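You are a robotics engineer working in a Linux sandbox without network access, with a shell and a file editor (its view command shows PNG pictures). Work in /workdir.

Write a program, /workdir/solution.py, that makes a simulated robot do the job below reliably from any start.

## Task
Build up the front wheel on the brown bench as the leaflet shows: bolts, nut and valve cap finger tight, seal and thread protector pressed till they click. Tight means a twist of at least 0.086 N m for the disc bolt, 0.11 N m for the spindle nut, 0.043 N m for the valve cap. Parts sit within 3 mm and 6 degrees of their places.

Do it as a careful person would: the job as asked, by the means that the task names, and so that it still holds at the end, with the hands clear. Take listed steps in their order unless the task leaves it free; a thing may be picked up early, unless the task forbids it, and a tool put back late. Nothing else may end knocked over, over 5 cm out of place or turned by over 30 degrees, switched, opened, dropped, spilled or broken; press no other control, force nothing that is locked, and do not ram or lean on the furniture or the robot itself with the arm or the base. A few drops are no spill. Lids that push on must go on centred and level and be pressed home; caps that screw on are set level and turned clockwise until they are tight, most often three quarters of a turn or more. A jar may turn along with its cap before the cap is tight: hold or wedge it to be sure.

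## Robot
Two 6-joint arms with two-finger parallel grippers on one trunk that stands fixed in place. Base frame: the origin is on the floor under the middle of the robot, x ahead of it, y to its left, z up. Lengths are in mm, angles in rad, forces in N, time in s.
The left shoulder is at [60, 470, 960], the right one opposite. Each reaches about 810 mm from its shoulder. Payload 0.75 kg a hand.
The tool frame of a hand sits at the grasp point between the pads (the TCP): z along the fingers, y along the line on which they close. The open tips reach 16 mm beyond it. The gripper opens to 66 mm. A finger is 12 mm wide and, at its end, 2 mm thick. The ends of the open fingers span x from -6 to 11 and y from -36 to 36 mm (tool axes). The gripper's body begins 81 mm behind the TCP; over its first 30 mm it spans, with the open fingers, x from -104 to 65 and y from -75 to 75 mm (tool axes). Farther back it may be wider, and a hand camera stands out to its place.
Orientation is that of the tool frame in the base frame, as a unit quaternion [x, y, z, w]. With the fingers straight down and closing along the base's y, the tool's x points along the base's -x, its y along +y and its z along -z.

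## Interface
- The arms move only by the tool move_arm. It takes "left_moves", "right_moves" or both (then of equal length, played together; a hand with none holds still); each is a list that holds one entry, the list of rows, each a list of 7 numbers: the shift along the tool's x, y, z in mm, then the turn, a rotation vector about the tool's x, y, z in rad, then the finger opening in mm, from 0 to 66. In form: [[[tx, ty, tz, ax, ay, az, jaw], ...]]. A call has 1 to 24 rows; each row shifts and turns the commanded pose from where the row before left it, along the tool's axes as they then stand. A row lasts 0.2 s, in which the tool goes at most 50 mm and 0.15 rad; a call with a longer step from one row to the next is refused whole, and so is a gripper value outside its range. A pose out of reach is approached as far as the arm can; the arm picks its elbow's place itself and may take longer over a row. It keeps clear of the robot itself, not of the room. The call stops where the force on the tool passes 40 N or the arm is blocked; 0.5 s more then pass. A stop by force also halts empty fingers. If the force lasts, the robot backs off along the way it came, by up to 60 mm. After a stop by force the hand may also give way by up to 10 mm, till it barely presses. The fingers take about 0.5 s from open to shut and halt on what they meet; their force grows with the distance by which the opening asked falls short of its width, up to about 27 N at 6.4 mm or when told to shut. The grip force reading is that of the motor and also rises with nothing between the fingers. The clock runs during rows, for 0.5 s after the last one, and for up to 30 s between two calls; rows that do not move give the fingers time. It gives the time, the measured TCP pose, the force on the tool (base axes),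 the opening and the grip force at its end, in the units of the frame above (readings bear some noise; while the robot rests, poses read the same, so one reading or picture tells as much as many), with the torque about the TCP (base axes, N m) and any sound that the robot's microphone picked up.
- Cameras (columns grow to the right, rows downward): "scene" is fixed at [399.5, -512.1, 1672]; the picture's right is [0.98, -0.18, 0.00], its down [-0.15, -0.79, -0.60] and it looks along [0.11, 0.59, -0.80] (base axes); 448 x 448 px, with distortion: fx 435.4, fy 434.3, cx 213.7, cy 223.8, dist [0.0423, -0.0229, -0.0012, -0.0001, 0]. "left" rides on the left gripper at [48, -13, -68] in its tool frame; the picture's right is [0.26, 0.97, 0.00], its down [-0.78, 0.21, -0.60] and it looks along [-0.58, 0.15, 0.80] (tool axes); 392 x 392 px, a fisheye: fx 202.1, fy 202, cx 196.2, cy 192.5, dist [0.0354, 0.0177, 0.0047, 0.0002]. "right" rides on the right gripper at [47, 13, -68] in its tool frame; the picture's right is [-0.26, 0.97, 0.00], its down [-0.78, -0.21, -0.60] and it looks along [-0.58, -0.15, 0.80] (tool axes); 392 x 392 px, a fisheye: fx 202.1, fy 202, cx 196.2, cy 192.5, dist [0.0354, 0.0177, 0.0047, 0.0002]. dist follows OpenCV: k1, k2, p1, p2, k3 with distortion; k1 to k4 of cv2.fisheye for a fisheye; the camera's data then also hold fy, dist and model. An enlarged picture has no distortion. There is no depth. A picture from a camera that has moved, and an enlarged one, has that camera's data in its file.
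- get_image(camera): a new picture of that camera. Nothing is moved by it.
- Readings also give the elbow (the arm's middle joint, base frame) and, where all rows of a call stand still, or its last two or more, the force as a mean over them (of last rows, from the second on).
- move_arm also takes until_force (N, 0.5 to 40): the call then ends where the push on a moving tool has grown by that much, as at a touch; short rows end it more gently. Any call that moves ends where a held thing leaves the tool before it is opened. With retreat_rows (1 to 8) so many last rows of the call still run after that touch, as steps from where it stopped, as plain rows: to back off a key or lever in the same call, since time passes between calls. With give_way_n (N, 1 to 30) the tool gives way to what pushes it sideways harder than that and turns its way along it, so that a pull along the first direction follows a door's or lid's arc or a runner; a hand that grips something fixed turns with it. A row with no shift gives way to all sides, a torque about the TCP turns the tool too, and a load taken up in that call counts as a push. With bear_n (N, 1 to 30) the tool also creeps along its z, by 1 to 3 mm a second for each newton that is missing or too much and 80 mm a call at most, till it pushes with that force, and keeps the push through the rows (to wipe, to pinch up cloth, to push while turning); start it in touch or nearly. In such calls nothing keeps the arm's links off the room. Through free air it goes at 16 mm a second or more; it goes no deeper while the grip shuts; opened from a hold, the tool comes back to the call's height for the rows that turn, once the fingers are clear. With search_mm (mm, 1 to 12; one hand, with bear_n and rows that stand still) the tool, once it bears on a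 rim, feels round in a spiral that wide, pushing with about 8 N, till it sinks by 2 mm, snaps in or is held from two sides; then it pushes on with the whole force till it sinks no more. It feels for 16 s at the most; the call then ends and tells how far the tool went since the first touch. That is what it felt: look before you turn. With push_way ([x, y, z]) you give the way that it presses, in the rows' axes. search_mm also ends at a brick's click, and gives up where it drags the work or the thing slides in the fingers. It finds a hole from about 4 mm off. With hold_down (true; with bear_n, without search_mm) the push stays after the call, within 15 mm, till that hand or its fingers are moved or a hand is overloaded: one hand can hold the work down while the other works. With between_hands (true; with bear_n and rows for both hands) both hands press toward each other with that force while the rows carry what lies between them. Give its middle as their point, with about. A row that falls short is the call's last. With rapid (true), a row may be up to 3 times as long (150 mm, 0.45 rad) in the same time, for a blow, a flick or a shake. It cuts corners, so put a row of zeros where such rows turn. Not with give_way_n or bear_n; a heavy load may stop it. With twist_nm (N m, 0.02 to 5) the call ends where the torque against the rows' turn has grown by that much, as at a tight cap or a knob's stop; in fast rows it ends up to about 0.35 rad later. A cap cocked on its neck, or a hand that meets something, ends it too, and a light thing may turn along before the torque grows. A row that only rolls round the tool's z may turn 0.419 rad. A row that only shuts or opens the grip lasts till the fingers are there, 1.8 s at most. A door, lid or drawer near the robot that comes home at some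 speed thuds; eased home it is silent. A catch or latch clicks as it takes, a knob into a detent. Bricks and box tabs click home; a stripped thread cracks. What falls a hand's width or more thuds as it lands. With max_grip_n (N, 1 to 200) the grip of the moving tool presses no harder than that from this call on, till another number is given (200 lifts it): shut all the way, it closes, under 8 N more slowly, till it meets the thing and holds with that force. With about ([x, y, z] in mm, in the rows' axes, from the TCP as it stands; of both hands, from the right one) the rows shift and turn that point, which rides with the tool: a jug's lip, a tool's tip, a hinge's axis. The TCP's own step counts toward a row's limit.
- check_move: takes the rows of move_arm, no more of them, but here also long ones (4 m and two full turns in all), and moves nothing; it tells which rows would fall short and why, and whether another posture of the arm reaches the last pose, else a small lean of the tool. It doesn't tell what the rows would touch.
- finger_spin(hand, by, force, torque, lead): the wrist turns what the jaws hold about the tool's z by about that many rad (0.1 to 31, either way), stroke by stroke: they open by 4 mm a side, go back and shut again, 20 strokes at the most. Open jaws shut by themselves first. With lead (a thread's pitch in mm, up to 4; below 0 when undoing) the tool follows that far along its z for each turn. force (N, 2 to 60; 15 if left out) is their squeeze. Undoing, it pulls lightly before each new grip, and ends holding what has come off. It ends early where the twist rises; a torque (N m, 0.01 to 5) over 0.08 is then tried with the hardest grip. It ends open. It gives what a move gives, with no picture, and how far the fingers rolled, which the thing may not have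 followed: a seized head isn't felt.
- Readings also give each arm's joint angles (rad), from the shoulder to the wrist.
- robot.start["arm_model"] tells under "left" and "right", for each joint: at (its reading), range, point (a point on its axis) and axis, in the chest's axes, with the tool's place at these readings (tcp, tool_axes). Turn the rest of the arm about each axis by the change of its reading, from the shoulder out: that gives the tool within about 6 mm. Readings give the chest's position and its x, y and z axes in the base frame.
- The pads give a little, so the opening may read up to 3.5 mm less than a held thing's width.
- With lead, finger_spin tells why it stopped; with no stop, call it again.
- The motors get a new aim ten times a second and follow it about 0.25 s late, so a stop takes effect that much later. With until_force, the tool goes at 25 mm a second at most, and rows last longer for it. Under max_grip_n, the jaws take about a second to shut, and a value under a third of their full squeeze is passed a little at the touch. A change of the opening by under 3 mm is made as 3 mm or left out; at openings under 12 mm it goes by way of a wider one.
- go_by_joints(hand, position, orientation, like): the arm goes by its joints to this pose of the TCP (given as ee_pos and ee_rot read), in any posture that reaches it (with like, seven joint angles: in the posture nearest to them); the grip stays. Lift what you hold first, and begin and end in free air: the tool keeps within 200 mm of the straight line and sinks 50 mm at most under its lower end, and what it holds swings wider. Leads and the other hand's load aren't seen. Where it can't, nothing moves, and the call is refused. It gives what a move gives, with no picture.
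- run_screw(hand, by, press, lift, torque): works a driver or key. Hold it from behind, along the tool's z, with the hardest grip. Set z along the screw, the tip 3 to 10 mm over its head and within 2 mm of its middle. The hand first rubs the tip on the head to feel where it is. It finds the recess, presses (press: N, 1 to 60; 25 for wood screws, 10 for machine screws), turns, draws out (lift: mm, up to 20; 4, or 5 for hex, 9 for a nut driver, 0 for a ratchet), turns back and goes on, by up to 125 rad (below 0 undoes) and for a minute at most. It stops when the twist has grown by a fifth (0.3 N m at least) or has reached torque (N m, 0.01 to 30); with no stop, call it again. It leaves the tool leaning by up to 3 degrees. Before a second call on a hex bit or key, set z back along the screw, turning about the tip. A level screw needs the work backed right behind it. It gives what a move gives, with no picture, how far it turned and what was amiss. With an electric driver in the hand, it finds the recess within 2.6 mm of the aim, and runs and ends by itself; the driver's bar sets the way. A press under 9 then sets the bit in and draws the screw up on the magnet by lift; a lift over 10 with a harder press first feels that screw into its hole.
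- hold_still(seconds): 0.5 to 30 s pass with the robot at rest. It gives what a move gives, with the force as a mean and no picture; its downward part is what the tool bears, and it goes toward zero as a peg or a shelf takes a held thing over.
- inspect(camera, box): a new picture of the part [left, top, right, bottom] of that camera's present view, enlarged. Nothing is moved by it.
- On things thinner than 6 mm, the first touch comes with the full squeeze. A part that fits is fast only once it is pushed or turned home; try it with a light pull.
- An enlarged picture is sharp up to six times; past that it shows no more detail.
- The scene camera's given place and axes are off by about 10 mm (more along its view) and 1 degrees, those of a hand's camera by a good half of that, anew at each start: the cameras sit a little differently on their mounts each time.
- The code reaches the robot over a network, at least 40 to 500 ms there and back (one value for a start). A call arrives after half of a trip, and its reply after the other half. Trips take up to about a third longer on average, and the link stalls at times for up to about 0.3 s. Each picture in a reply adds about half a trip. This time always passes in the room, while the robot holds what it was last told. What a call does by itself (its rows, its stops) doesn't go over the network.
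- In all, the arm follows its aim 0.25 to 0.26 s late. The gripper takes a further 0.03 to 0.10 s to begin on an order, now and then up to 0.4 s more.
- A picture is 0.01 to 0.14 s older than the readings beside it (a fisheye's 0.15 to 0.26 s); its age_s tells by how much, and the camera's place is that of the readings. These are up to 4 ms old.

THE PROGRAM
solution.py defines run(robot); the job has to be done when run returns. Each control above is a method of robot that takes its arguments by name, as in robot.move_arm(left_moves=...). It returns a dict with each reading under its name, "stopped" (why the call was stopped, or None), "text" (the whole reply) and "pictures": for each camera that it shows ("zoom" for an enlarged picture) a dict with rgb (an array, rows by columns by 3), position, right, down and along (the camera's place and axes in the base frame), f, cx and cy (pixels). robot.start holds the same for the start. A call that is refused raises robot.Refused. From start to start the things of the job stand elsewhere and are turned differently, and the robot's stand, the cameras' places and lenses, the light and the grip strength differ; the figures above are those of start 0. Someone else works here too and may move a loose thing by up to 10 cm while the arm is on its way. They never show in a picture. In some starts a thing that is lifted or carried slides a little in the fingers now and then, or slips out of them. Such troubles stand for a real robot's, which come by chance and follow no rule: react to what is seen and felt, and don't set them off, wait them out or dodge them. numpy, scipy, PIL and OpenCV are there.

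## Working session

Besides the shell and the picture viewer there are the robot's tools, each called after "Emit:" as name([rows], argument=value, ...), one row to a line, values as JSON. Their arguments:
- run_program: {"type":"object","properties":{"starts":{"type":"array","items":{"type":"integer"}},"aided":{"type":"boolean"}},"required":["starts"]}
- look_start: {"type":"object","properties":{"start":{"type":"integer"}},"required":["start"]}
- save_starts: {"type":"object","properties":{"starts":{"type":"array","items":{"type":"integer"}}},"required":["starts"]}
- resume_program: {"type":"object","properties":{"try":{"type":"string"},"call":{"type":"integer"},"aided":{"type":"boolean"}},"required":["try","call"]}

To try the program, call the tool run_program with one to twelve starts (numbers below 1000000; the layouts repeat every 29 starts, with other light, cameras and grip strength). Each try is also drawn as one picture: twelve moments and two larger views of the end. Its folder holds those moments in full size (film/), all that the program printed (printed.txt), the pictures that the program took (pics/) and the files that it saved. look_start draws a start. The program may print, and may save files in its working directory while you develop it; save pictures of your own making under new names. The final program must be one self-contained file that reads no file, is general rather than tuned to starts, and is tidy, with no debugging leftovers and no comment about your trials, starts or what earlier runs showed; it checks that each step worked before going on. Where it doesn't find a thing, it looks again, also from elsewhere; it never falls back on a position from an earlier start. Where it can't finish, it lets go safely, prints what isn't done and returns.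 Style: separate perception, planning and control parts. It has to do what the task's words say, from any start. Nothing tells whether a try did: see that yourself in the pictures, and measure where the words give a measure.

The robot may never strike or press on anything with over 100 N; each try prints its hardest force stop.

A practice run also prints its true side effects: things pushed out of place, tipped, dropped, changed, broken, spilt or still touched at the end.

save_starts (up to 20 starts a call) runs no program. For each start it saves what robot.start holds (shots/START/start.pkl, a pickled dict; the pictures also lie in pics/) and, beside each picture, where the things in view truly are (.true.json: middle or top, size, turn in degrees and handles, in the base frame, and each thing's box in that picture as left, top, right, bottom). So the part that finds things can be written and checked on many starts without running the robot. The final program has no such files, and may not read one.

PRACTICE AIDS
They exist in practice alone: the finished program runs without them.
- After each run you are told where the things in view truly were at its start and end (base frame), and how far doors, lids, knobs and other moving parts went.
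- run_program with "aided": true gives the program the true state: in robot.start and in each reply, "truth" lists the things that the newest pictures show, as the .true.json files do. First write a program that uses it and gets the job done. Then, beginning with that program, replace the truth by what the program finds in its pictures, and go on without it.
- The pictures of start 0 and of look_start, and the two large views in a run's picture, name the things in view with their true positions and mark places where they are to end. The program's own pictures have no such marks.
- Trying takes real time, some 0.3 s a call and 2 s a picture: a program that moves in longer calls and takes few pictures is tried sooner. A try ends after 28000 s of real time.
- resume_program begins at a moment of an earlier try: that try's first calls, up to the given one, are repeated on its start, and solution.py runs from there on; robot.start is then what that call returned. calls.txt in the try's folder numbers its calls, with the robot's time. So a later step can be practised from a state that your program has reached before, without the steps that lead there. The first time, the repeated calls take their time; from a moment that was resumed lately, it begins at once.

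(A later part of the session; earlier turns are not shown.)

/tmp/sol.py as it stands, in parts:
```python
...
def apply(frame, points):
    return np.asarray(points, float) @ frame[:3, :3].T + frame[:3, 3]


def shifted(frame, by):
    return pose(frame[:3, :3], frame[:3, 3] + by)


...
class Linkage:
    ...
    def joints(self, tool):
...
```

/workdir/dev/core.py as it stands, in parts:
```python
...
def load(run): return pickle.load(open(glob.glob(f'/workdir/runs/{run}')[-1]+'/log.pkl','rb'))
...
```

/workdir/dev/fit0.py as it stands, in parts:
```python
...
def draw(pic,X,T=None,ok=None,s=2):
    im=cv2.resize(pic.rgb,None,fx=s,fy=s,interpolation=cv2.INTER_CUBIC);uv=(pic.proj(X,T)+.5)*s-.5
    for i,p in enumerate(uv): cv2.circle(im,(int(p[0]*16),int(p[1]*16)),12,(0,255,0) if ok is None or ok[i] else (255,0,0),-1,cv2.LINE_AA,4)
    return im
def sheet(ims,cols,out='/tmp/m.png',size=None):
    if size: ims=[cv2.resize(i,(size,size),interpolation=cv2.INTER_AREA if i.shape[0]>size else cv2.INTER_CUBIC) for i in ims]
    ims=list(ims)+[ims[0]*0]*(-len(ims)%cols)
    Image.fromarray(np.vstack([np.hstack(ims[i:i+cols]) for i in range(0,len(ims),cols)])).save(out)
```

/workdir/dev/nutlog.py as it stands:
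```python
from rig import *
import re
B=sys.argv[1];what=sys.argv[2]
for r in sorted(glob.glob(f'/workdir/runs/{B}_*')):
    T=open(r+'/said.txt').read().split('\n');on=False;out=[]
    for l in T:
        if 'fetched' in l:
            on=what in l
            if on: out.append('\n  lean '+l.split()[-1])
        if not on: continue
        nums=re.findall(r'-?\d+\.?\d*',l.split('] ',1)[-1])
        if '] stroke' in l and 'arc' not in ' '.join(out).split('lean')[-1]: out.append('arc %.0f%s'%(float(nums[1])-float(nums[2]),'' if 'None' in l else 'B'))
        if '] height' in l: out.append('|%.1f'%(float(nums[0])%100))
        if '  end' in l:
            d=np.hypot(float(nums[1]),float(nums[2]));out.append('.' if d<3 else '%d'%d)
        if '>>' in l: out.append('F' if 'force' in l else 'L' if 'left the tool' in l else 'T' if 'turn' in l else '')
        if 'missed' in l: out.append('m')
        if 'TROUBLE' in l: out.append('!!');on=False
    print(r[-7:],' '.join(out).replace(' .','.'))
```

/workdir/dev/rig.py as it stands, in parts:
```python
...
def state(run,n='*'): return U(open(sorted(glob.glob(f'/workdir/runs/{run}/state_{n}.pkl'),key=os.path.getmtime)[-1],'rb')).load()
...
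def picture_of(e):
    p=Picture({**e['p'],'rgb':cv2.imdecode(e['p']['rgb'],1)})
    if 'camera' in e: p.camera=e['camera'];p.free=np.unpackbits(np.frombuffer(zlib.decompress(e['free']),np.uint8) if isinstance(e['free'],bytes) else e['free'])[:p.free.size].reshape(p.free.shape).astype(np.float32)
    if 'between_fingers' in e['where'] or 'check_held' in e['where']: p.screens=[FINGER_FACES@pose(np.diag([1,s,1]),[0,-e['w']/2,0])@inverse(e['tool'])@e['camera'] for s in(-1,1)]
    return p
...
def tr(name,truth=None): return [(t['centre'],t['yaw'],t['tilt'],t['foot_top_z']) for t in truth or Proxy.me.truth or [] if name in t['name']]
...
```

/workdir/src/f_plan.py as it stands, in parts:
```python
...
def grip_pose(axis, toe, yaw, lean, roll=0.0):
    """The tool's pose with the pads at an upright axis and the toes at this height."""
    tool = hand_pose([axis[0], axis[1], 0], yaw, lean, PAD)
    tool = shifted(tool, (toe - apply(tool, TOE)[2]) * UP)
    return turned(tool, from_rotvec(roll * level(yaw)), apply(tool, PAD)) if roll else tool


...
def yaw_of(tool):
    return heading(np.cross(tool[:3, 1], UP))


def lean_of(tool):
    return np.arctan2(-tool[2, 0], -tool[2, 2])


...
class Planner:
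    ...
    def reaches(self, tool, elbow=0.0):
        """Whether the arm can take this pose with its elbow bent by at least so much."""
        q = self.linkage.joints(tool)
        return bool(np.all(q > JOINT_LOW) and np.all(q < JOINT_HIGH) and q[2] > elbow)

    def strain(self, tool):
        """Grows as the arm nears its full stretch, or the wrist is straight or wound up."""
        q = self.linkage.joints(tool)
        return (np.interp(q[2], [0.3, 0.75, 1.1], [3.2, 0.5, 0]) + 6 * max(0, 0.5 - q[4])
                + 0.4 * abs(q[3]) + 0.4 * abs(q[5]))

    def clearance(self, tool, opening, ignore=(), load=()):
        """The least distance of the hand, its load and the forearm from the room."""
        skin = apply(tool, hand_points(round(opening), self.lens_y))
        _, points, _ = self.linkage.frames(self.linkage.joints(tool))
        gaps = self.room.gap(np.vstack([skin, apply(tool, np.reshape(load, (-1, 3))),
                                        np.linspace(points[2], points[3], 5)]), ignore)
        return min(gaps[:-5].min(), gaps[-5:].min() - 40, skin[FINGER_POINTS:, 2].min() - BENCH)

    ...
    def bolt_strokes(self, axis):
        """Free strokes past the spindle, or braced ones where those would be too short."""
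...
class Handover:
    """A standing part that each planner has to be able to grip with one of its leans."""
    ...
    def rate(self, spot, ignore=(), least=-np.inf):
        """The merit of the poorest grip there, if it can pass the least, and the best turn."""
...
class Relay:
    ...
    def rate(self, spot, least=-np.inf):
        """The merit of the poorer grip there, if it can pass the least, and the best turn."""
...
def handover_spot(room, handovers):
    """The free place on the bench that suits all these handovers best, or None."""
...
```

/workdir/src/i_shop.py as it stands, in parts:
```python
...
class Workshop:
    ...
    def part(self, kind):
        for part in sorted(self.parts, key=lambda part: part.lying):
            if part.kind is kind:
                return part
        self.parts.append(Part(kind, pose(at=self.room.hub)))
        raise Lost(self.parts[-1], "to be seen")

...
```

```bash
cd /workdir/dev && python3 - <<'EOF'
from rig import *
import core
core.say=lambda *a,**k:None
run='064_start115'
shop=state(run,1424)
room=shop.room;pl=shop.left.planner
mouth=apply(room.wheel,BOLT_HOLES[2]+DISC_THICKNESS*UP)
strokes=pl.bolt_strokes(mouth)
print([(round(s.merit,2),round(s.lean/DEG),round(s.first/DEG),round(s.last/DEG),s.brace is not None) for s in strokes])
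leans=[s.lean for s in strokes[:4] if s.merit>strokes[0].merit-.1]
stand=shop.part(COLLAR)
for lean in leans:
  print('lean',lean/DEG)
  for yaw in range(-110,10,4):
    place=stand.place+7.5*UP
    tool=grip_pose(place,place[2]+BOLT.toe,yaw*DEG,lean)
    print(yaw,pl.reaches(tool),pl.reaches(shifted(tool,40*UP)),round(pl.strain(tool),1),round(pl.clearance(tool,BOLT.width+12,("bench",stand)),1),pl.linkage.joints(tool))
h=Handover(BOLT,[(shop.right.planner,[10*DEG]),(pl,leans)],7.5)
print(h.rate(stand.place,[stand]))
spot=handover_spot(room,[h]);print(spot,h.rate(spot))
EOF
```

```text
[(np.float64(1.01), 35, 35, -73, False), (np.float64(1.0), 40, 38, -73, False), (np.float64(0.99), 30, 32, -73, False), (np.float64(0.97), 25, 26, -73, False), (np.float64(0.97), 45, 41, -73, False), (np.float64(0.87), 20, 14, -64, False), (np.float64(0.5), 50, 41, -16, False), (np.float64(0.44), 55, 44, -7, False)]
lean 35.0
-110 False False 3.9 -21.3 [-0.76  1.39  0.2  -0.57  1.33  1.24]
-106 False False 3.9 -20.0 [-0.76  1.39  0.2  -0.56  1.29  1.17]
-102 False False 3.9 -18.1 [-0.77  1.39  0.2  -0.54  1.25  1.11]
-98 False False 3.8 -15.4 [-0.78  1.39  0.2  -0.52  1.21  1.04]
-94 False False 3.8 -12.0 [-0.78  1.39  0.2  -0.49  1.17  0.96]
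-90 False False 3.7 -7.9 [-0.79  1.39  0.2  -0.46  1.13  0.89]
-86 False False 3.7 -3.2 [-0.8   1.39  0.2  -0.43  1.1   0.81]
-82 False False 3.6 -0.6 [-0.81  1.39  0.2  -0.39  1.07  0.72]
-78 False False 3.6 -2.2 [-0.83  1.39  0.2  -0.35  1.04  0.64]
-74 False False 3.0 -3.4 [-0.84  1.3   0.39 -0.32  0.92  0.58]
-70 False False 2.4 -4.0 [-0.85  1.25  0.48 -0.28  0.85  0.5 ]
-66 False True 2.0 -4.2 [-0.86  1.23  0.54 -0.23  0.8   0.4 ]
-62 False True 1.7 -3.9 [-0.88  1.21  0.57 -0.17  0.77  0.29]
-58 False True 1.5 -3.1 [-0.89  1.2   0.6  -0.1   0.74  0.18]
-54 False True 1.4 -1.9 [-0.9   1.19  0.61 -0.03  0.73  0.06]
-50 False True 1.4 -0.1 [-0.92  1.19  0.61  0.04  0.73 -0.06]
-46 False True 1.5 2.2 [-0.93  1.2   0.6   0.11  0.74 -0.18]
-42 False True 1.8 5.1 [-0.94  1.21  0.57  0.17  0.77 -0.3 ]
-38 False True 2.1 8.5 [-0.96  1.23  0.53  0.23  0.8  -0.41]
-34 False False 2.5 12.4 [-0.97  1.26  0.48  0.28  0.85 -0.5 ]
-30 False False 3.1 16.8 [-0.98  1.3   0.38  0.32  0.92 -0.59]
-26 False False 3.6 21.7 [-0.99  1.39  0.2   0.35  1.04 -0.64]
-22 False False 3.6 27.0 [-1.01  1.39  0.2   0.39  1.07 -0.73]
-18 False False 3.7 32.6 [-1.02  1.39  0.2   0.43  1.1  -0.81]
-14 False False 3.7 36.6 [-1.03  1.39  0.2   0.46  1.13 -0.89]
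-10 False False 3.8 37.2 [-1.04  1.39  0.2   0.49  1.17 -0.97]
-6 False False 3.8 37.6 [-1.04  1.39  0.2   0.52  1.21 -1.04]
-2 False False 3.9 38.1 [-1.05  1.39  0.2   0.54  1.25 -1.11]
2 False False 3.9 38.7 [-1.06  1.39  0.2   0.56  1.29 -1.18]
6 False False 3.9 39.3 [-1.06  1.39  0.2   0.57  1.33 -1.24]
lean 40.0
-110 False False 4.0 -28.9 [-0.74  1.41  0.2  -0.67  1.3   1.29]
-106 False False 4.0 -27.1 [-0.74  1.41  0.2  -0.65  1.25  1.23]
-102 False False 3.9 -24.6 [-0.75  1.41  0.2  -0.63  1.2   1.16]
-98 False False 3.9 -21.4 [-0.76  1.41  0.2  -0.61  1.16  1.09]
-94 False False 3.8 -17.4 [-0.77  1.41  0.2  -0.58  1.11  1.02]
-90 False False 3.8 -12.8 [-0.78  1.41  0.2  -0.55  1.07  0.95]
-86 False False 3.8 -7.6 [-0.79  1.37  0.27 -0.52  1.    0.89]
-82 False False 2.7 -7.8 [-0.8   1.27  0.48 -0.52  0.86  0.87]
-78 False True 2.0 -9.3 [-0.81  1.22  0.58 -0.5   0.78  0.81]
-74 True True 1.6 -10.2 [-0.83  1.19  0.65 -0.46  0.71  0.73]
-70 True True 1.2 -10.6 [-0.84  1.16  0.71 -0.4   0.65  0.63]
-66 True True 0.9 -10.5 [-0.86  1.14  0.74 -0.34  0.61  0.51]
-62 True True 0.7 -9.9 [-0.87  1.13  0.77 -0.25  0.57  0.38]
-58 True True 0.6 -8.7 [-0.89  1.12  0.79 -0.16  0.54  0.23]
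-54 True True 0.5 -7.0 [-0.9   1.12  0.8  -0.05  0.53  0.08]
-50 True True 0.5 -4.7 [-0.92  1.12  0.8   0.06  0.53 -0.08]
-46 True True 0.6 -1.8 [-0.93  1.12  0.79  0.16  0.54 -0.24]
-42 True True 0.7 1.7 [-0.95  1.13  0.77  0.26  0.57 -0.39]
-38 True True 0.9 5.8 [-0.96  1.14  0.74  0.34  0.61 -0.52]
-34 True True 1.2 10.4 [-0.98  1.16  0.7   0.41  0.66 -0.63]
-30 True True 1.6 15.4 [-0.99  1.19  0.65  0.46  0.71 -0.73]
-26 False True 2.1 20.9 [-1.01  1.22  0.58  0.5   0.78 -0.81]
-22 False False 2.7 26.8 [-1.02  1.27  0.47  0.52  0.87 -0.87]
-18 False False 3.8 32.9 [-1.03  1.39  0.23  0.52  1.02 -0.88]
-14 False False 3.8 35.7 [-1.04  1.41  0.2   0.55  1.07 -0.95]
-10 False False 3.8 36.5 [-1.05  1.41  0.2   0.58  1.12 -1.03]
-6 False False 3.9 37.3 [-1.06  1.41  0.2   0.61  1.16 -1.1 ]
-2 False False 3.9 37.8 [-1.07  1.41  0.2   0.63  1.21 -1.17]
2 False False 4.0 38.4 [-1.08  1.41  0.2   0.65  1.25 -1.23]
6 False False 4.0 39.1 [-1.08  1.41  0.2   0.67  1.3  -1.29]
lean 29.999999999999996
-110 False False 3.9 -11.1 [-0.78  1.38  0.2  -0.48  1.36  1.19]
-106 False False 3.8 -10.1 [-0.78  1.38  0.2  -0.47  1.32  1.13]
-102 False False 3.8 -8.6 [-0.79  1.38  0.2  -0.45  1.29  1.06]
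-98 False False 3.8 -6.4 [-0.8   1.38  0.2  -0.43  1.26  0.98]
-94 False False 3.7 -3.6 [-0.8   1.38  0.2  -0.41  1.23  0.91]
-90 False False 3.7 -0.2 [-0.81  1.38  0.2  -0.38  1.2   0.83]
-86 False False 3.6 3.9 [-0.82  1.38  0.2  -0.35  1.17  0.75]
-82 False False 3.6 6.7 [-0.83  1.38  0.2  -0.32  1.14  0.67]
-78 False False 3.5 4.8 [-0.84  1.38  0.2  -0.28  1.12  0.59]
-74 False False 3.5 3.5 [-0.85  1.38  0.2  -0.24  1.1   0.5 ]
-70 False False 3.4 2.6 [-0.86  1.38  0.2  -0.2   1.08  0.41]
-66 False False 3.4 2.1 [-0.87  1.38  0.2  -0.16  1.07  0.32]
-62 False False 3.3 2.1 [-0.88  1.38  0.2  -0.12  1.05  0.23]
-58 False False 3.3 2.5 [-0.89  1.38  0.2  -0.07  1.05  0.14]
-54 False False 3.2 3.4 [-0.9   1.38  0.2  -0.02  1.04  0.04]
-50 False False 3.2 4.7 [-0.92  1.38  0.2   0.02  1.04 -0.05]
-46 False False 3.3 6.5 [-0.93  1.38  0.2   0.07  1.05 -0.14]
-42 False False 3.3 8.8 [-0.94  1.38  0.2   0.12  1.06 -0.24]
-38 False False 3.4 11.5 [-0.95  1.38  0.2   0.16  1.07 -0.33]
-34 False False 3.4 14.8 [-0.96  1.38  0.2   0.21  1.08 -0.42]
-30 False False 3.5 18.6 [-0.97  1.38  0.2   0.25  1.1  -0.51]
-26 False False 3.6 22.8 [-0.98  1.38  0.2   0.28  1.12 -0.59]
-22 False False 3.6 27.4 [-0.99  1.38  0.2   0.32  1.14 -0.68]
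-18 False False 3.6 32.4 [-1.    1.38  0.2   0.35  1.17 -0.76]
-14 False False 3.7 36.8 [-1.01  1.38  0.2   0.38  1.2  -0.84]
-10 False False 3.7 37.6 [-1.02  1.38  0.2   0.41  1.23 -0.91]
-6 False False 3.8 38.0 [-1.02  1.38  0.2   0.43  1.26 -0.99]
-2 False False 3.8 38.5 [-1.03  1.38  0.2   0.45  1.29 -1.06]
2 False False 3.8 39.1 [-1.04  1.38  0.2   0.47  1.32 -1.13]
6 False False 3.9 39.3 [-1.04  1.38  0.2   0.48  1.36 -1.2 ]
lean 25.0
-110 False False 3.8 -4.1 [-0.8   1.37  0.2  -0.4   1.39  1.15]
-106 False False 3.8 -2.8 [-0.81  1.37  0.2  -0.38  1.36  1.08]
-102 False False 3.8 -1.0 [-0.81  1.37  0.2  -0.37  1.34  1.01]
-98 False False 3.7 1.3 [-0.82  1.37  0.2  -0.35  1.31  0.94]
-94 False False 3.7 4.2 [-0.82  1.37  0.2  -0.33  1.29  0.86]
-90 False False 3.6 7.5 [-0.83  1.37  0.2  -0.3   1.26  0.79]
-86 False False 3.6 11.4 [-0.84  1.37  0.2  -0.28  1.24  0.71]
-82 False False 3.6 13.8 [-0.84  1.37  0.2  -0.25  1.22  0.63]
-78 False False 3.5 11.8 [-0.85  1.37  0.2  -0.22  1.2   0.55]
-74 False False 3.5 10.2 [-0.86  1.37  0.2  -0.19  1.19  0.47]
-70 False False 3.4 9.0 [-0.87  1.37  0.2  -0.16  1.17  0.39]
-66 False False 3.4 8.3 [-0.88  1.37  0.2  -0.13  1.16  0.3 ]
-62 False False 3.3 7.9 [-0.89  1.37  0.2  -0.09  1.15  0.21]
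-58 False False 3.3 8.0 [-0.9   1.37  0.2  -0.05  1.15  0.13]
-54 False False 3.2 8.5 [-0.91  1.37  0.2  -0.02  1.14  0.04]
-50 False False 3.2 9.4 [-0.91  1.37  0.2   0.02  1.14 -0.05]
-46 False False 3.3 10.7 [-0.92  1.37  0.2   0.06  1.15 -0.13]
-42 False False 3.3 12.5 [-0.93  1.37  0.2   0.09  1.15 -0.22]
-38 False False 3.4 14.7 [-0.94  1.37  0.2   0.13  1.16 -0.31]
-34 False False 3.4 17.3 [-0.95  1.37  0.2   0.16  1.17 -0.39]
-30 False False 3.5 20.5 [-0.96  1.37  0.2   0.19  1.19 -0.47]
-26 False False 3.5 24.1 [-0.97  1.37  0.2   0.22  1.2  -0.56]
-22 False False 3.6 28.1 [-0.98  1.37  0.2   0.25  1.22 -0.64]
-18 False False 3.6 32.5 [-0.98  1.37  0.2   0.28  1.24 -0.72]
-14 False False 3.6 35.9 [-0.99  1.37  0.2   0.31  1.26 -0.79]
-10 False False 3.7 37.9 [-1.    1.37  0.2   0.33  1.29 -0.87]
-6 False False 3.7 38.3 [-1.    1.37  0.2   0.35  1.31 -0.94]
-2 False False 3.8 38.8 [-1.01  1.37  0.2   0.37  1.34 -1.02]
2 False False 3.8 39.1 [-1.01  1.37  0.2   0.38  1.37 -1.09]
6 False False 3.8 39.4 [-1.02  1.37  0.2   0.4   1.39 -1.16]
(np.float64(38.614188858114964), np.float64(0.5235987755982988))
[407.3  -96.51 740.  ] (np.float64(47.45880412682688), np.float64(0.0))
```

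```bash
cd /workdir; grep -h "TROUBLE" runs/064_start*/said.txt | grep -v "no free way" | cut -c1-150; for s in 96 97; do grep -B4 -A8 "no free way" runs/064_start$s/said.txt; done; cd dev; python3 nutlog.py 064 nut | cut -c1-220; python3 nutlog.py 064 cap| cut -c1-220
```

```text
[483 546s] TROUBLE the dust seal isn't in the fingers @check_grip<take<fetch<fetch
[543 617s] TROUBLE the dust seal isn't where it was @see<take<fetch<fetch
[625 705s] TROUBLE the dust seal isn't in the fingers @check_grip<take<fetch<fetch
[760 863s] TROUBLE the brake disc isn't in the fingers @check_grip<carry<dropping<set_down
[1190 1758s] TROUBLE the disc bolt has levered the hand aside @turn<screw<fit_bolt
[1215 1808s] TROUBLE the disc bolt has levered the hand aside @turn<screw<fit_bolt
[551 768s] TROUBLE the dust seal isn't in the fingers @check_grip<take<fetch<fetch
[480 628s] TROUBLE the dust seal slipped from the fingers @start<fit_seal
[1904 3267s] TROUBLE the left arm can't take a pose that the step needs @follow<move<lower<slip_on
[447 505s] TROUBLE the dust seal isn't where it was @see<take<fetch<fetch
[587 737s] TROUBLE the brake disc isn't in the fingers @check_grip<carry<dropping<set_down
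[721 1008s] TROUBLE the short collar isn't where it was @see<take<ferry<ferry_to_stand
[360 418s] TROUBLE the ball bearing isn't where it was @see<take<ferry<fetch
[1031 1431s]   end 11.30 [-0.2   0.21  0.45] -62.28 [-22.4   2.3  -0.2]
[1035 1436s] height disc bolt 854.55 [  1.06  -1.14 853.11] 3.06 1.00 1.00 [(854.0, -115.0)]
[1037 1439s] cp 6
[1040 1442s] wheel [ 0.65 -0.71  0.  ] -0.08 0.86
[1058 1479s] TROUBLE no free way to the disc bolt @hover<take<fetch<fetch
[1069 1495s] wheel [ 0.03 -0.34  0.  ] -0.07 0.87
[1072 1498s] wheel [ 0.03 -0.35  0.  ] -0.06 0.86
[1089 1528s] took short collar 19.40
[1096 1542s] hold short collar 19.40 [-1.25 -0.44 -2.34 -0.39 -0.28  0.  ]
[1100 1547s] put short collar [ 0.6   0.43 -0.57]
[1117 1570s] took disc bolt 10.90
[1121 1577s] hold disc bolt 10.80 [-0.14 -0.03 -0.05  0.01 -0.21 -0.04]
[1127 1584s] put disc bolt [-0.44 -1.1  -0.17]
[707 1056s] put disc bolt [ 1.42 -0.09  0.4 ]
[721 1074s] took disc bolt 10.90
[725 1080s] hold disc bolt 10.90 [-0.66  0.16 -0.02  0.39  2.76 -0.75]
[729 1087s] put disc bolt [ 0.51 -0.41  0.27]
[736 1100s] TROUBLE no free way to the disc bolt @hover<take<fetch<fetch
[747 1119s] wheel [ 0.37 -0.4   0.  ] -0.03 0.86
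[750 1122s] wheel [ 0.38 -0.48  0.  ] -0.06 0.86
[763 1143s] took disc bolt 10.90
[767 1149s] hold disc bolt 10.90 [-1.25  0.21 -0.3   0.07  0.45  0.78]
[771 1156s] put disc bolt [ 1.53  0.84 -0.09]
[792 1188s] took disc bolt 10.90
[793 1191s] fetched disc bolt 55.09
[796 1198s] sample:71 < contrast:78 < edge_score:260 < <lambda>:124 < fit_held:124 < _held:41 < check_held:299 < see_hold:124 < enter:52 < start:77 < start_thread:262 < fit_bolt:270 < carry_out:29 < run:17 ValueError('cannot reshape array of size 0 into shape (0,2)')
tart104 
  lean 39.93 arc 72 |94.5..... |93.4..... |92.4..... |91.3..... |90.2..... |89.1..... |88.2..... |87.4 L..... |87.1..... |87.2
tart106 
  lean 24.72 arc 120 |94.1... |92.9... |91.2... |90.4... |89.0... |87.5... |86.5 L 3 L. L. |86.6 L. L. L. |86.4
tart108 
  lean 4.85 arc 120 |93.9... |92.5... |91.1... |90.0... |88.8... |87.6... |86.3. L. L 3 |86.5 L. L. L 3 |86.6
tart109 
  lean 19.79 arc 120 |94.0... |92.5... |91.3... |90.3... |88.8... |87.6... |86.0 L. L. L. |86.1 L. L. L. |86.2
tart111 
  lean 29.87 arc 108 |94.3.... |92.3.... |90.9.... |89.1.... |87.3.. L 4 L. |86.6 L. L. L. L 3 |87.0
tart115 
start87 
start90 
  lean 34.96 F arc 84 |93.9..... |93.0..... |91.7..... |91.0..... |89.5..... |88.9..... |87.7..... |86.6 L. L. L. L. L. |87.0 L. L. L. L. L. |86.6
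start93 
  lean 19.77 arc 120 |93.9... |92.9... |91.8... |90.1... |88.7... |87.6... |86.6 L. L. L 3 |86.7 L. L. L. |86.6
start96 
  lean 10.21 arc 120 |94.2... |93.0... |91.7... |90.4... |89.1... |87.8... |86.8. L. L. |86.6 L. L. L. |86.8
start97 
start99 
  lean 35.16 arc 120 |94.1... |93.0... |91.5... |90.5... |89.2... |87.7... |86.4. L. L. |86.6 L. L. L. |86.6
tart104 
  lean 19.94 arc 150 |71.1... |70.0... |69.1... |68.5... |68.2... |68.2... |68.5
tart106 
  lean 20.00 arc 150 |71.6... |70.9... |69.4... |69.0... |69.2... |69.0
tart108 
  lean 4.89 arc 150 |71.5... |70.6... |69.5... |69.2... |69.1... |69.0... |68.8
tart109 
  lean 5.13 arc 150 |70.9... |70.3... |69.5... |68.5... |68.4... |68.9... |68.8
tart111 
  lean 20.02 arc 150 |71.4... |70.2... |68.9... |68.6... |69.0. 3. |69.1
tart115 
start87 
start90 
  lean 9.91 arc 150 |71.4... |70.6... |69.5... |68.8... |69.0... |69.0... |69.0
start93 
  lean 19.54 arc 150 |71.4... |70.3... |69.1... |68.7... |68.6... |68.7... |68.5
start96 
  lean 9.95 arc 150 |71.6... |70.6... |69.3... |69.0... |69.0... |69.0
start97 
start99 
  lean 9.84 arc 150 |71.4... |70.3... |69.3... |69.0... |68.7... |68.8... |68.6
```

```bash
cd /workdir/dev; cat yaws.py; python3 yaws.py 064 | cut -c1-260
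```

```text
from rig import *
for r in sorted(glob.glob(f'/workdir/runs/{sys.argv[1]}_*')):
    seq=[]
    for e in load(os.path.basename(r)):
        if e['kind']=='pic' and 'gauge' in e['where'] and e['truth']:
            k=e['where'].split('fit_')[1].split('/')[0];T=[t for t in e['truth'] if t['name'].endswith(k) and length(t['centre'][:2]-e['at'][:2])<20]
            if not seq or seq[-1][0]!=k or length(seq[-1][1][:2]-e['at'][:2])>20: seq.append((k,e['at'],[]))
            seq[-1][2].append('%d'%T[0]['yaw'] if T else '?')
    print(r[-2:],' | '.join(f'{k[0]}{len(y)}:'+' '.join(y[-4:]) for k,_,y in seq))
04 b8:132 -105 -106 -106 | b8:11 -30 -98 -100 | b9:-102 -84 -88 -90 | b8:49 156 154 153 | n10:-26 34 9 9 | c7:-129 -129 -129 -129
06 b8:133 -116 -117 -118 | b9:-85 -52 -54 -56 | b9:-13 -13 -76 -77 | b9:-78 -77 -97 -98 | n9:-109 -107 -109 -109 | c6:44 -154 -154 -154
08 b9:-67 10 9 7 | b9:-76 -72 -82 -83 | b9:44 45 38 38 | b9:-18 -17 -25 -26 | n9:129 131 129 129 | c7:-164 -164 -164 -164
09 b9:-20 9 7 4 | b9:47 48 40 39 | b9:45 47 40 39 | b9:36 37 29 28 | n9:-116 -114 -116 -116 | c7:-139 -139 -139 -139
11 b8:132 -105 -106 -107 | b10:-53 8 -34 -37 | b8:107 5 -42 -43 | b9:-21 -21 -82 -83 | n7:-45 -165 -52 -52 | c6:86 -108 -108 -108
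15 b8:133 -105 -106 -107 | b8:115 56 -60 -62
87 
90 b8:132 -105 -106 -106 | b7:-175 -55 -103 -105 | b10:167 -95 -96 -97 | b8:125 104 -46 -47 | n10:-101 -17 -17 -17 | c7:-158 -158 -158 -158
93 b9:-81 -50 -52 -53 | b9:-13 -13 -32 -33 | b9:-15 -13 -20 -20 | b9:-24 -23 -30 -30 | n9:-116 -114 -116 -116 | c7:-177 -177 -177 -177
96 b10:-103 -44 -113 -115 | b9:-84 -54 -55 -57 | b9:-74 -73 -79 -79 | b9:-71 -70 -76 -77 | n9:-44 -42 -43 -43 | c6:82 -117 -117 -117
97 
99 b8:-168 -74 -74 -75 | b8:108 48 -48 -50 | b8:-133 -21 -23 -24 | b9:-27 -25 -30 -31 | n9:-178 -174 -178 -178 | c7:-143 -143 -143 -143
```

```bash
cd /workdir/dev; cat show.py; tail -5 ../runs/064_start87/said.txt; python3 - <<'EOF'
from rig import *
ims=[]
for run in('064_start87','064_start97'):
    L=load(run)
    e=[e for e in L if e['kind']=='pic'][-1]
    print(e['n'],e['where'],e['w'],e['tool'][:3,3],yaw_of(e['tool'])/DEG,lean_of(e['tool'])/DEG,tr('bolt',e['truth']))
    ims.append(draw(picture_of(e),s=1))
sheet(ims,2,size=480)
EOF
```

```text
# show.py RUN cols size [words in where] [a:b slice] [n1-n2 call range]
from rig import *
import re
run=sys.argv[1] if sys.argv[1]!='last' else os.path.basename(sorted(glob.glob('/workdir/runs/*'))[-1])
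A=sys.argv[4:];sl=[t for t in A if ':' in t];rg=[tuple(map(int,t.split('-'))) for t in A if re.fullmatch(r'\d+-\d+',t)];tags=[t for t in A if t[0].isalpha()]
ims=[]
for run in run.split(','):
  L=[e for e in load(run) if e['kind']=='pic' and 'dist' not in e['p'] and (not tags or any(t in e['where']+e['h'] for t in tags)) and (not rg or any(a<=e['n']<=b for a,b in rg))]
  if sl: L=eval('L['+sl[0]+']')
  for e in L:
    p=picture_of(e);F=sorted(e['fits'],key=lambda f:-f[4])[:1]
    im=draw(p,[(Shape(f[0].astype(float),*f[1:3]),p.camera@f[3]) for f in F if not os.environ.get('RAW')],1)
    im=cv2.resize(im,(int(sys.argv[3]),)*2,interpolation=cv2.INTER_AREA);cv2.putText(im,f"{e['n']}{e['h'][0]} {([''] + e['where'].split('/'))[-2].replace('check_','')} "+' '.join('%.2f'%f[4] for f in F),(2,12),0,.4,(255,255,0));ims.append(im)
sheet(ims,int(sys.argv[2]))
[812 1024s] put disc bolt [ 0.38 -2.38  0.67]
[834 1053s] took disc bolt 11.00
[835 1056s] fetched disc bolt 54.87
[839 1065s] sample:71 < contrast:78 < edge_score:260 < <lambda>:124 < fit_held:124 < _held:41 < check_held:299 < see_hold:124 < enter:52 < start:77 < start_thread:262 < fit_bolt:270 < carry_out:29 < run:17 ValueError('cannot reshape array of size 0 into shape (0,2)')
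[839 1065s] end; cpu 77
839 carry_out/fit_bolt/start_thread/start/enter/see_hold/check_held/look_between_fingers/look 11.0 [728.91 162.98 920.12] -44.61345733773249 54.784169062131355 [([734.0, 155.0, 897.0], -106.0, 0, [885.0, 909.0]), ([517.0, -282.0, 758.0], -84.0, 0, [746.0, 770.0]), ([557.0, -277.0, 758.0], -84.0, 0, [746.0, 770.0]), ([596.0, -273.0, 758.0], -84.0, 0, [746.0, 770.0])]
796 carry_out/fit_bolt/start_thread/start/enter/see_hold/check_held/look_between_fingers/look 10.9 [727.27 159.34 921.53] -44.77316928681156 54.65594507575009 [([467.0, -252.0, 749.0], 4.0, 103, [738.0, 759.0]), ([534.0, -245.0, 758.0], -83.0, 0, [746.0, 770.0]), ([735.0, 154.0, 899.0], -48.0, 1, [887.0, 911.0]), ([613.0, -236.0, 758.0], -83.0, 0, [746.0, 770.0])]
```

View /tmp/m.png

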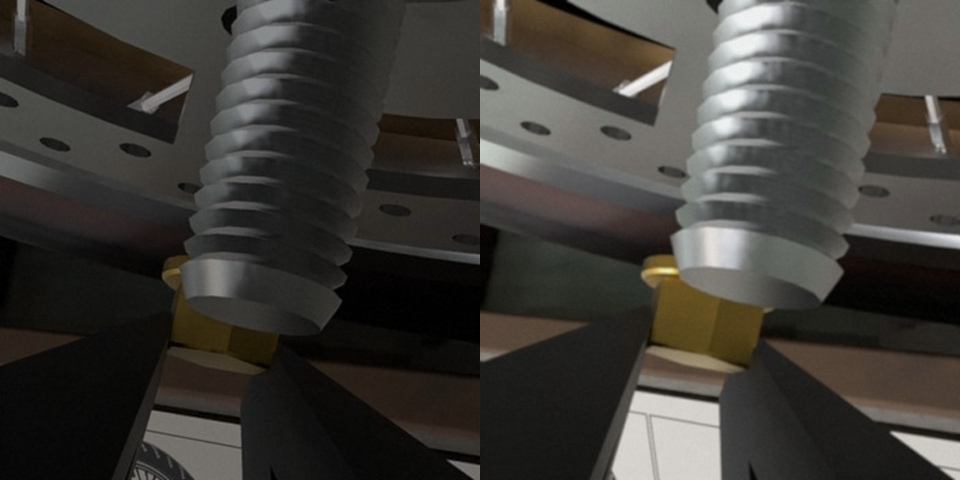

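```bash
cd /workdir; for f in runs/06[0-3]_start*/said.txt; do grep -H -A9 "fetched disc bolt 5[0-9]" $f | cut -c6-150 | grep -v "grip\|end \|height\|stroke"; done | head -70
```

```text
060_start17/said.txt:[1079 1260s] fetched disc bolt 54.92
060_start17/said.txt-[1083 1268s] hold disc bolt 10.80 [ 0.14  0.01  0.27 -0.1   0.17 -0.13]
060_start17/said.txt-[1090 1276s] try [0. 0. 0.] [ 0.24  0.54 -2.44]
060_start17/said.txt-[1093 1278s] hold disc bolt 10.80 [ 0.14 -0.02  0.43 -0.05  0.21 -0.12]
060_start17/said.txt-[1093 1278s] in [ 0.51 -0.92 -6.26]

060_start17/said.txt:[1351 1842s] fetched disc bolt 54.99
060_start17/said.txt-[1355 1851s] hold disc bolt 10.80 [ 0.22 -0.03 -0.12 -0.04  0.53 -0.11]
060_start17/said.txt-[1364 1859s] try [0. 0. 0.] [ 0.25  0.57 -2.84]
060_start17/said.txt-[1367 1861s] hold disc bolt 10.80 [ 0.18  0.1  -0.1  -0.07  0.41 -0.06]
060_start17/said.txt-[1367 1861s] in [ 0.41 -1.16 -6.79]

060_start17/said.txt:[1684 2323s] fetched disc bolt 50.07
060_start17/said.txt-[1687 2329s] hold disc bolt 10.80 [ 0.3   0.04  0.12 -0.08  0.54 -0.04]
060_start17/said.txt-[1694 2335s] try [0. 0. 0.] [ 0.16 -0.71 -2.04]
060_start17/said.txt-[1697 2338s] hold disc bolt 10.80 [ 0.04  0.03 -0.2  -0.03 -0.78 -0.1 ]
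060_start17/said.txt-[1697 2338s] in [ 1.37 -1.51 -5.11]
062_start32/said.txt:[807 1035s] fetched disc bolt 55.06
062_start32/said.txt-[810 1041s] hold disc bolt 10.80 [ 0.33 -0.27  0.78  0.26  0.17 -0.04]
062_start32/said.txt-[814 1046s] face -0.27
062_start32/said.txt-[821 1052s] try [ 0. -0. -0.] [ 0.5   0.19 -1.9 ] 1.62
062_start32/said.txt-[824 1055s] hold disc bolt 10.80 [-3.78  1.34 -0.98 -0.55 14.25  1.2 ]
062_start32/said.txt-[824 1055s] in [-0.61  3.12 -8.26] 7.99
062_start39/said.txt:[838 994s] fetched disc bolt 55.12
062_start39/said.txt-[841 1000s] hold disc bolt 10.60 [-0.21 -0.36 -0.72  0.11 -0.06 -0.5 ]
062_start39/said.txt-[845 1005s] face 0.39
062_start39/said.txt-[853 1012s] try [ 0. -0. -0.] [-0.28  1.06 -1.9 ] 2.30
062_start39/said.txt-[856 1014s] hold disc bolt 10.60 [ 0.14  0.1   0.33 -0.14  0.53 -0.05]
062_start39/said.txt-[856 1014s] in [ 0.14 -0.66 -6.95] 7.34

062_start39/said.txt:[1119 1584s] fetched disc bolt 50.31
062_start39/said.txt-[1123 1592s] hold disc bolt 10.60 [ 0.01 -0.28 -2.02 -0.11 -1.31 -0.3 ]
062_start39/said.txt-[1127 1597s] face -0.73
062_start39/said.txt-[1136 1604s] try [ 0.  0. -0.] [-0.95 -0.27 -4.59] 3.86
062_start39/said.txt-[1140 1608s] hold disc bolt 10.60 [-0.25  0.02 -0.03 -0.06  0.71 -0.04]
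062_start39/said.txt-[1140 1608s] in [ 0.23 -0.79 -7.19] 6.46

062_start39/said.txt:[1681 2284s] fetched disc bolt 50.39
062_start39/said.txt-[1684 2290s] hold disc bolt 10.60 [-0.25 -0.16 -1.69 -0.45 -0.37  0.06]
062_start39/said.txt-[1688 2294s] face -1.99
062_start39/said.txt-[1693 2298s] try [ 0.  0. -0.] [-0.53 -0.91 -6.3 ] 4.30
062_start39/said.txt-[1696 2301s] hold disc bolt 10.60 [ 0.32 -0.01  1.33 -0.07  0.35  0.48]
062_start39/said.txt-[1696 2301s] in [ 1.24 -1.04 -7.72] 5.73

062_start39/said.txt:[2023 2851s] fetched disc bolt 50.37
062_start39/said.txt-[2027 2858s] hold disc bolt 10.60 [-0.34 -0.11 -0.32  0.05  0.38  0.01]
062_start39/said.txt-[2031 2862s] face -0.70
062_start39/said.txt-[2036 2867s] try [ 0.  0. -0.] [ 0.04  0.26 -4.18] 3.48
062_start39/said.txt-[2040 2871s] hold disc bolt 10.60 [-0.03 -0.17  0.11  0.03  0.75  0.02]
062_start39/said.txt-[2040 2871s] in [ 0.39 -0.68 -7.36] 6.65
```

```bash
cd /workdir; cat src/g_arm.py
```

```text
# =====================================================================================
# Control: one soft arm
# =====================================================================================

class Trouble(Exception):
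    """A step didn't work."""


class Lost(Trouble):
    """A part isn't where it was thought to be."""

    def __init__(self, part, where):
        super().__init__(f"the {part.kind.name} isn't {where}")
        self.part = part


class Missing(Trouble):
    """A thing isn't to be seen anywhere, so there is no use in trying again."""


class Arm:
    """Moves one hand to true poses, allowing for its joints' friction, sag and give."""
    PLAY = np.array([2.6, 6.5, 5, 2.5, 3, 3]) * 1e-3        # rad by which friction holds joints back
    DRAG = np.array([1, 1, 0, 5]) * 1e-3                    # more of it, to the N m of the arm's weight
    STICK = np.array([0.6, 1, 1, 0.7, 1, 0.7])              # how much of that outlasts a row
    SAG = np.array([2.35, 1.9, 8, 3]) * 1e-3                # rad to the N m of the arm's weight
    GIVE = np.array([14.5, 4.1, 3.2, 19, 11, 90]) * 1e-3    # rad to the N m of a load
    RUN_UP = np.array([-3, 12, -10, -3, -5, -3]) * 1e-3     # the last motion before a precise stop
    OPEN = 66.0

    def __init__(self, robot, side, calibration, planner):
        self.robot, self.side, self.calibration, self.planner = robot, side, calibration, planner
        self.linkage = planner.linkage
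        self.jaw, self.load, self.weight, self.sounds = self.OPEN, (), 0.0, []
        self.lag = np.zeros(6)
        self.read(robot.start)
        self.rest()

    def read(self, reply):
        def reading(name):
            return np.array(reply[f"{self.side}_{name}"], float)

        axes = Rotation.from_quat(reading("ee_rot")).as_matrix()
        self.joints = self.linkage.joints(pose(axes, reading("ee_pos")))
        self.posture, self.force = reading("joint angles"), reading("wrist_force")
        self.width, self.still = float(reading("gripper_width")), False
        if reply.get("heard"):
            self.sounds.append(str(reply["heard"]))
        return reply

    @property
    def tool(self):
        return self.calibration.true_tool(self.side, self.joints)

    def at(self, point=TOE):
        return apply(self.tool, point)

    def send(self, aims, **options):
        """Plays commanded poses as rows; tells why that was stopped, or None."""
        rows, before = [], self.aim
        for aim in aims:
            hop = twist_between(before, aim)
            count = int(max(length(hop[:3]) / 45, length(hop[3:]) / 0.145)) + 1
            for step in poses_between(before, aim, count):
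                rows.append((step, [float(v) for v in (*twist_between(before, step), self.jaw)]))
                before = step
        for first in range(0, len(rows), 24):
            batch = rows[first:first + 24]
            self.aim = batch[-1][0]
            moves = {f"{self.side}_moves": [[row for _, row in batch]]}
            reply = self.read(self.robot.move_arm(**moves, **options))
            if reply["stopped"] or "out of reach" in reply["text"]:
                self.rest()
                return reply["stopped"] or "out of reach"
        return None

    def command(self, aim):
        """Sets the commanded pose outright, which suits only one that is very near."""
        try:
            self.aim, before = aim, self.aim
            self.read(self.robot.go_by_joints(
                hand=self.side, position=aim[:3, 3].tolist(), like=self.posture.tolist(),
                orientation=Rotation.from_matrix(aim[:3, :3]).as_quat().tolist()))
        except self.robot.Refused:
            self.aim = before
            return False
        return True

    def rest(self):
        """Takes the present pose as the commanded one, which a stop leaves unknown."""
        self.goal, self.way, self.push = self.tool, np.zeros(6), np.zeros(3)
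        self.aim = self.linkage.tool(self.joints)
        self.command(self.aim_for(self.joints))

    def give(self, q, push, point):
        """How far the joints yield when this point of the hand pushes with that force."""
        levers = self.linkage.jacobian(q, apply(self.linkage.tool(q), point))[:3] / 1000
        return self.GIVE * (push @ levers)

    def aim_for(self, q, point=TOE):
        """The command under which the joints come to these readings, the way they now move."""
        torques = self.linkage.weight_torques(q)
        play = self.PLAY + np.r_[0, self.DRAG * np.abs(torques), 0]
        lag = self.lag * (1 if self.weight else (1 + self.way * np.sign(self.RUN_UP)) / 2)
        give = self.give(q, self.push, point)
        if self.weight:
            give += self.give(q, self.weight * UP, np.mean(self.load, 0))
        return self.linkage.tool(q + lag + play * self.way + give - np.r_[0, self.SAG * torques, 0])

    def follow(self, tools, push=(0, 0, 0), point=TOE, opening=None, **options):
        """Takes any new opening and goes through the poses, while the push changes by 5 N a row."""
        start, change = self.push, np.array(push, float) - self.push
        rise = max(1, int(np.ceil(length(change) / 5)))
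        aims, before = [], self.calibration.joints_for(self.side, self.goal)
        tools = list(tools) + [tools[-1]] * (rise - len(tools))
        path = [self.calibration.joints_for(self.side, tool) for tool in tools]
        if np.any(path < np.minimum(JOINT_LOW, before) - 0.12) or np.any(path > JOINT_HIGH + 0.1):
            raise Trouble(f"the {self.side} arm can't take a pose that the step needs")
        for row, q in enumerate(path):
            self.way, before = np.clip(self.STICK * self.way + (q - before) / 0.004, -1, 1), q
            self.push = start + change * min(1, (row + 1) / rise)
            aims.append(self.aim_for(q, point))
        if opening is not None:
            self.jaw, aims = opening, [self.aim] + aims
        self.goal = tools[-1]
        return self.send(aims, **options)

    def move(self, tool, step=12.0, **options):
        """Goes straight, by so many mm a row."""
        hop = twist_between(self.goal, tool)
        count = int(max(length(hop[:3]) / step, length(hop[3:]) / 0.08)) + 1
        return self.follow(poses_between(self.goal, tool, count), **options)

    def shift(self, by, **options):
        return self.move(shifted(self.goal, by), **options)

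    def rise(self, height):
        """Goes straight up till the toes are truly this high."""
        for _ in range(4):
            if self.at()[2] < height:
                self.move(self.planner.lifted(self.goal, height + 4 - self.at()[2]), step=8)

    def bear_with(self, stopped, count):
        """Near full stretch the joints' friction alone may pass for a force and stop the arm."""
        if count > 3 or self.joints[2] > 1.15 or "force" not in stopped:
            raise Trouble(f"the {self.side} arm was {stopped}")

    def travel(self, tool, step=35.0):
        """Goes there round what is in the way."""
        self.lag = 0.7 * self.lag
        for count in range(1, 9):
            stopped = self.follow(self.planner.route(self.goal, tool, max(self.jaw, self.width),
                                                     self.load, step))
            if not stopped:
                return
            self.bear_with(stopped, count)

    def approach(self, tool):
        """Comes to a near pose with each joint on the same side of its friction every time."""
        q = self.calibration.joints_for(self.side, tool)
        self.way = -np.sign(self.RUN_UP)
        stopped = self.send([self.aim_for(q - self.RUN_UP)])
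        if stopped:
            return stopped
        self.goal, self.way = tool, np.sign(self.RUN_UP)
        return None if self.command(self.aim_for(q)) else self.send([self.aim_for(q)])

    def is_at(self, tool, point, side, height, slack=1.0):
        miss = self.at(point) - apply(tool, point)
        return max(length(miss[:2]) / side, abs(miss[2]) / height,
                   length(twist_between(self.tool, tool)[3:]) / DEG) < slack

    def settle(self, tool, point=TOE, side=0.7, height=1.2):
        """Corrects the command, in free air, till the point is about that near to its place."""
        stops, lag = 0, self.lag
        for slack in (1, 1, 1.1, 1.25, 1.4, 1.6, 1.8, 2, 2.5, 3):
            far = length(twist_between(self.goal, tool) * [1, 1, 1, 100, 100, 100]) > 3
            stopped = (far or self.weight or self.push.any()) and self.move(tool, step=8)
            if not (stopped or self.weight or side > 1.3 and self.is_at(tool, point, side, height)):
                stopped = self.approach(tool)
            if stopped:
                stops += 1
                self.bear_with(stopped, stops)
            elif self.is_at(tool, point, side, height, slack):
                return
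            else:
                self.learn(0.9 if length(self.at(point) - apply(tool, point)) > 1.5 else 0.5)
        say("unsettled", self.at(point) - apply(tool, point))
        self.lag = lag

    def learn(self, gain):
        miss = self.calibration.joints_for(self.side, self.goal) - self.joints
        self.lag = np.clip(self.lag + gain * miss, -0.025, 0.025)

    def drag(self, tool, point, limit, near=0.4):
        """Pulls a held thing level with a growing force till the point is at its place."""
        push = np.zeros(3)
        for _ in range(12):
            stopped = self.move(tool, step=3, push=push, point=point)
            miss = (apply(tool, point) - self.at(point))[:2]
            if stopped or length(miss) < near:
                break
            levers = self.linkage.jacobian(self.joints, self.at(point))[:2]
            push[:2] += 700 * np.linalg.solve(levers * self.GIVE @ levers.T, miss)
            push *= min(1, limit / length(push))

    def relax(self):
        """Stops pushing on what the hand touches."""
        self.move(self.tool)

    def grip(self, opening):
        self.jaw = np.clip(opening, 0, self.OPEN)
        self.send([self.aim])
        return self.width

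    def wait(self, seconds=0.5):
        self.read(self.robot.hold_still(seconds=seconds))
        self.still = True

    def come_to_rest(self):
        if not self.still:
            self.wait(0.6)
```

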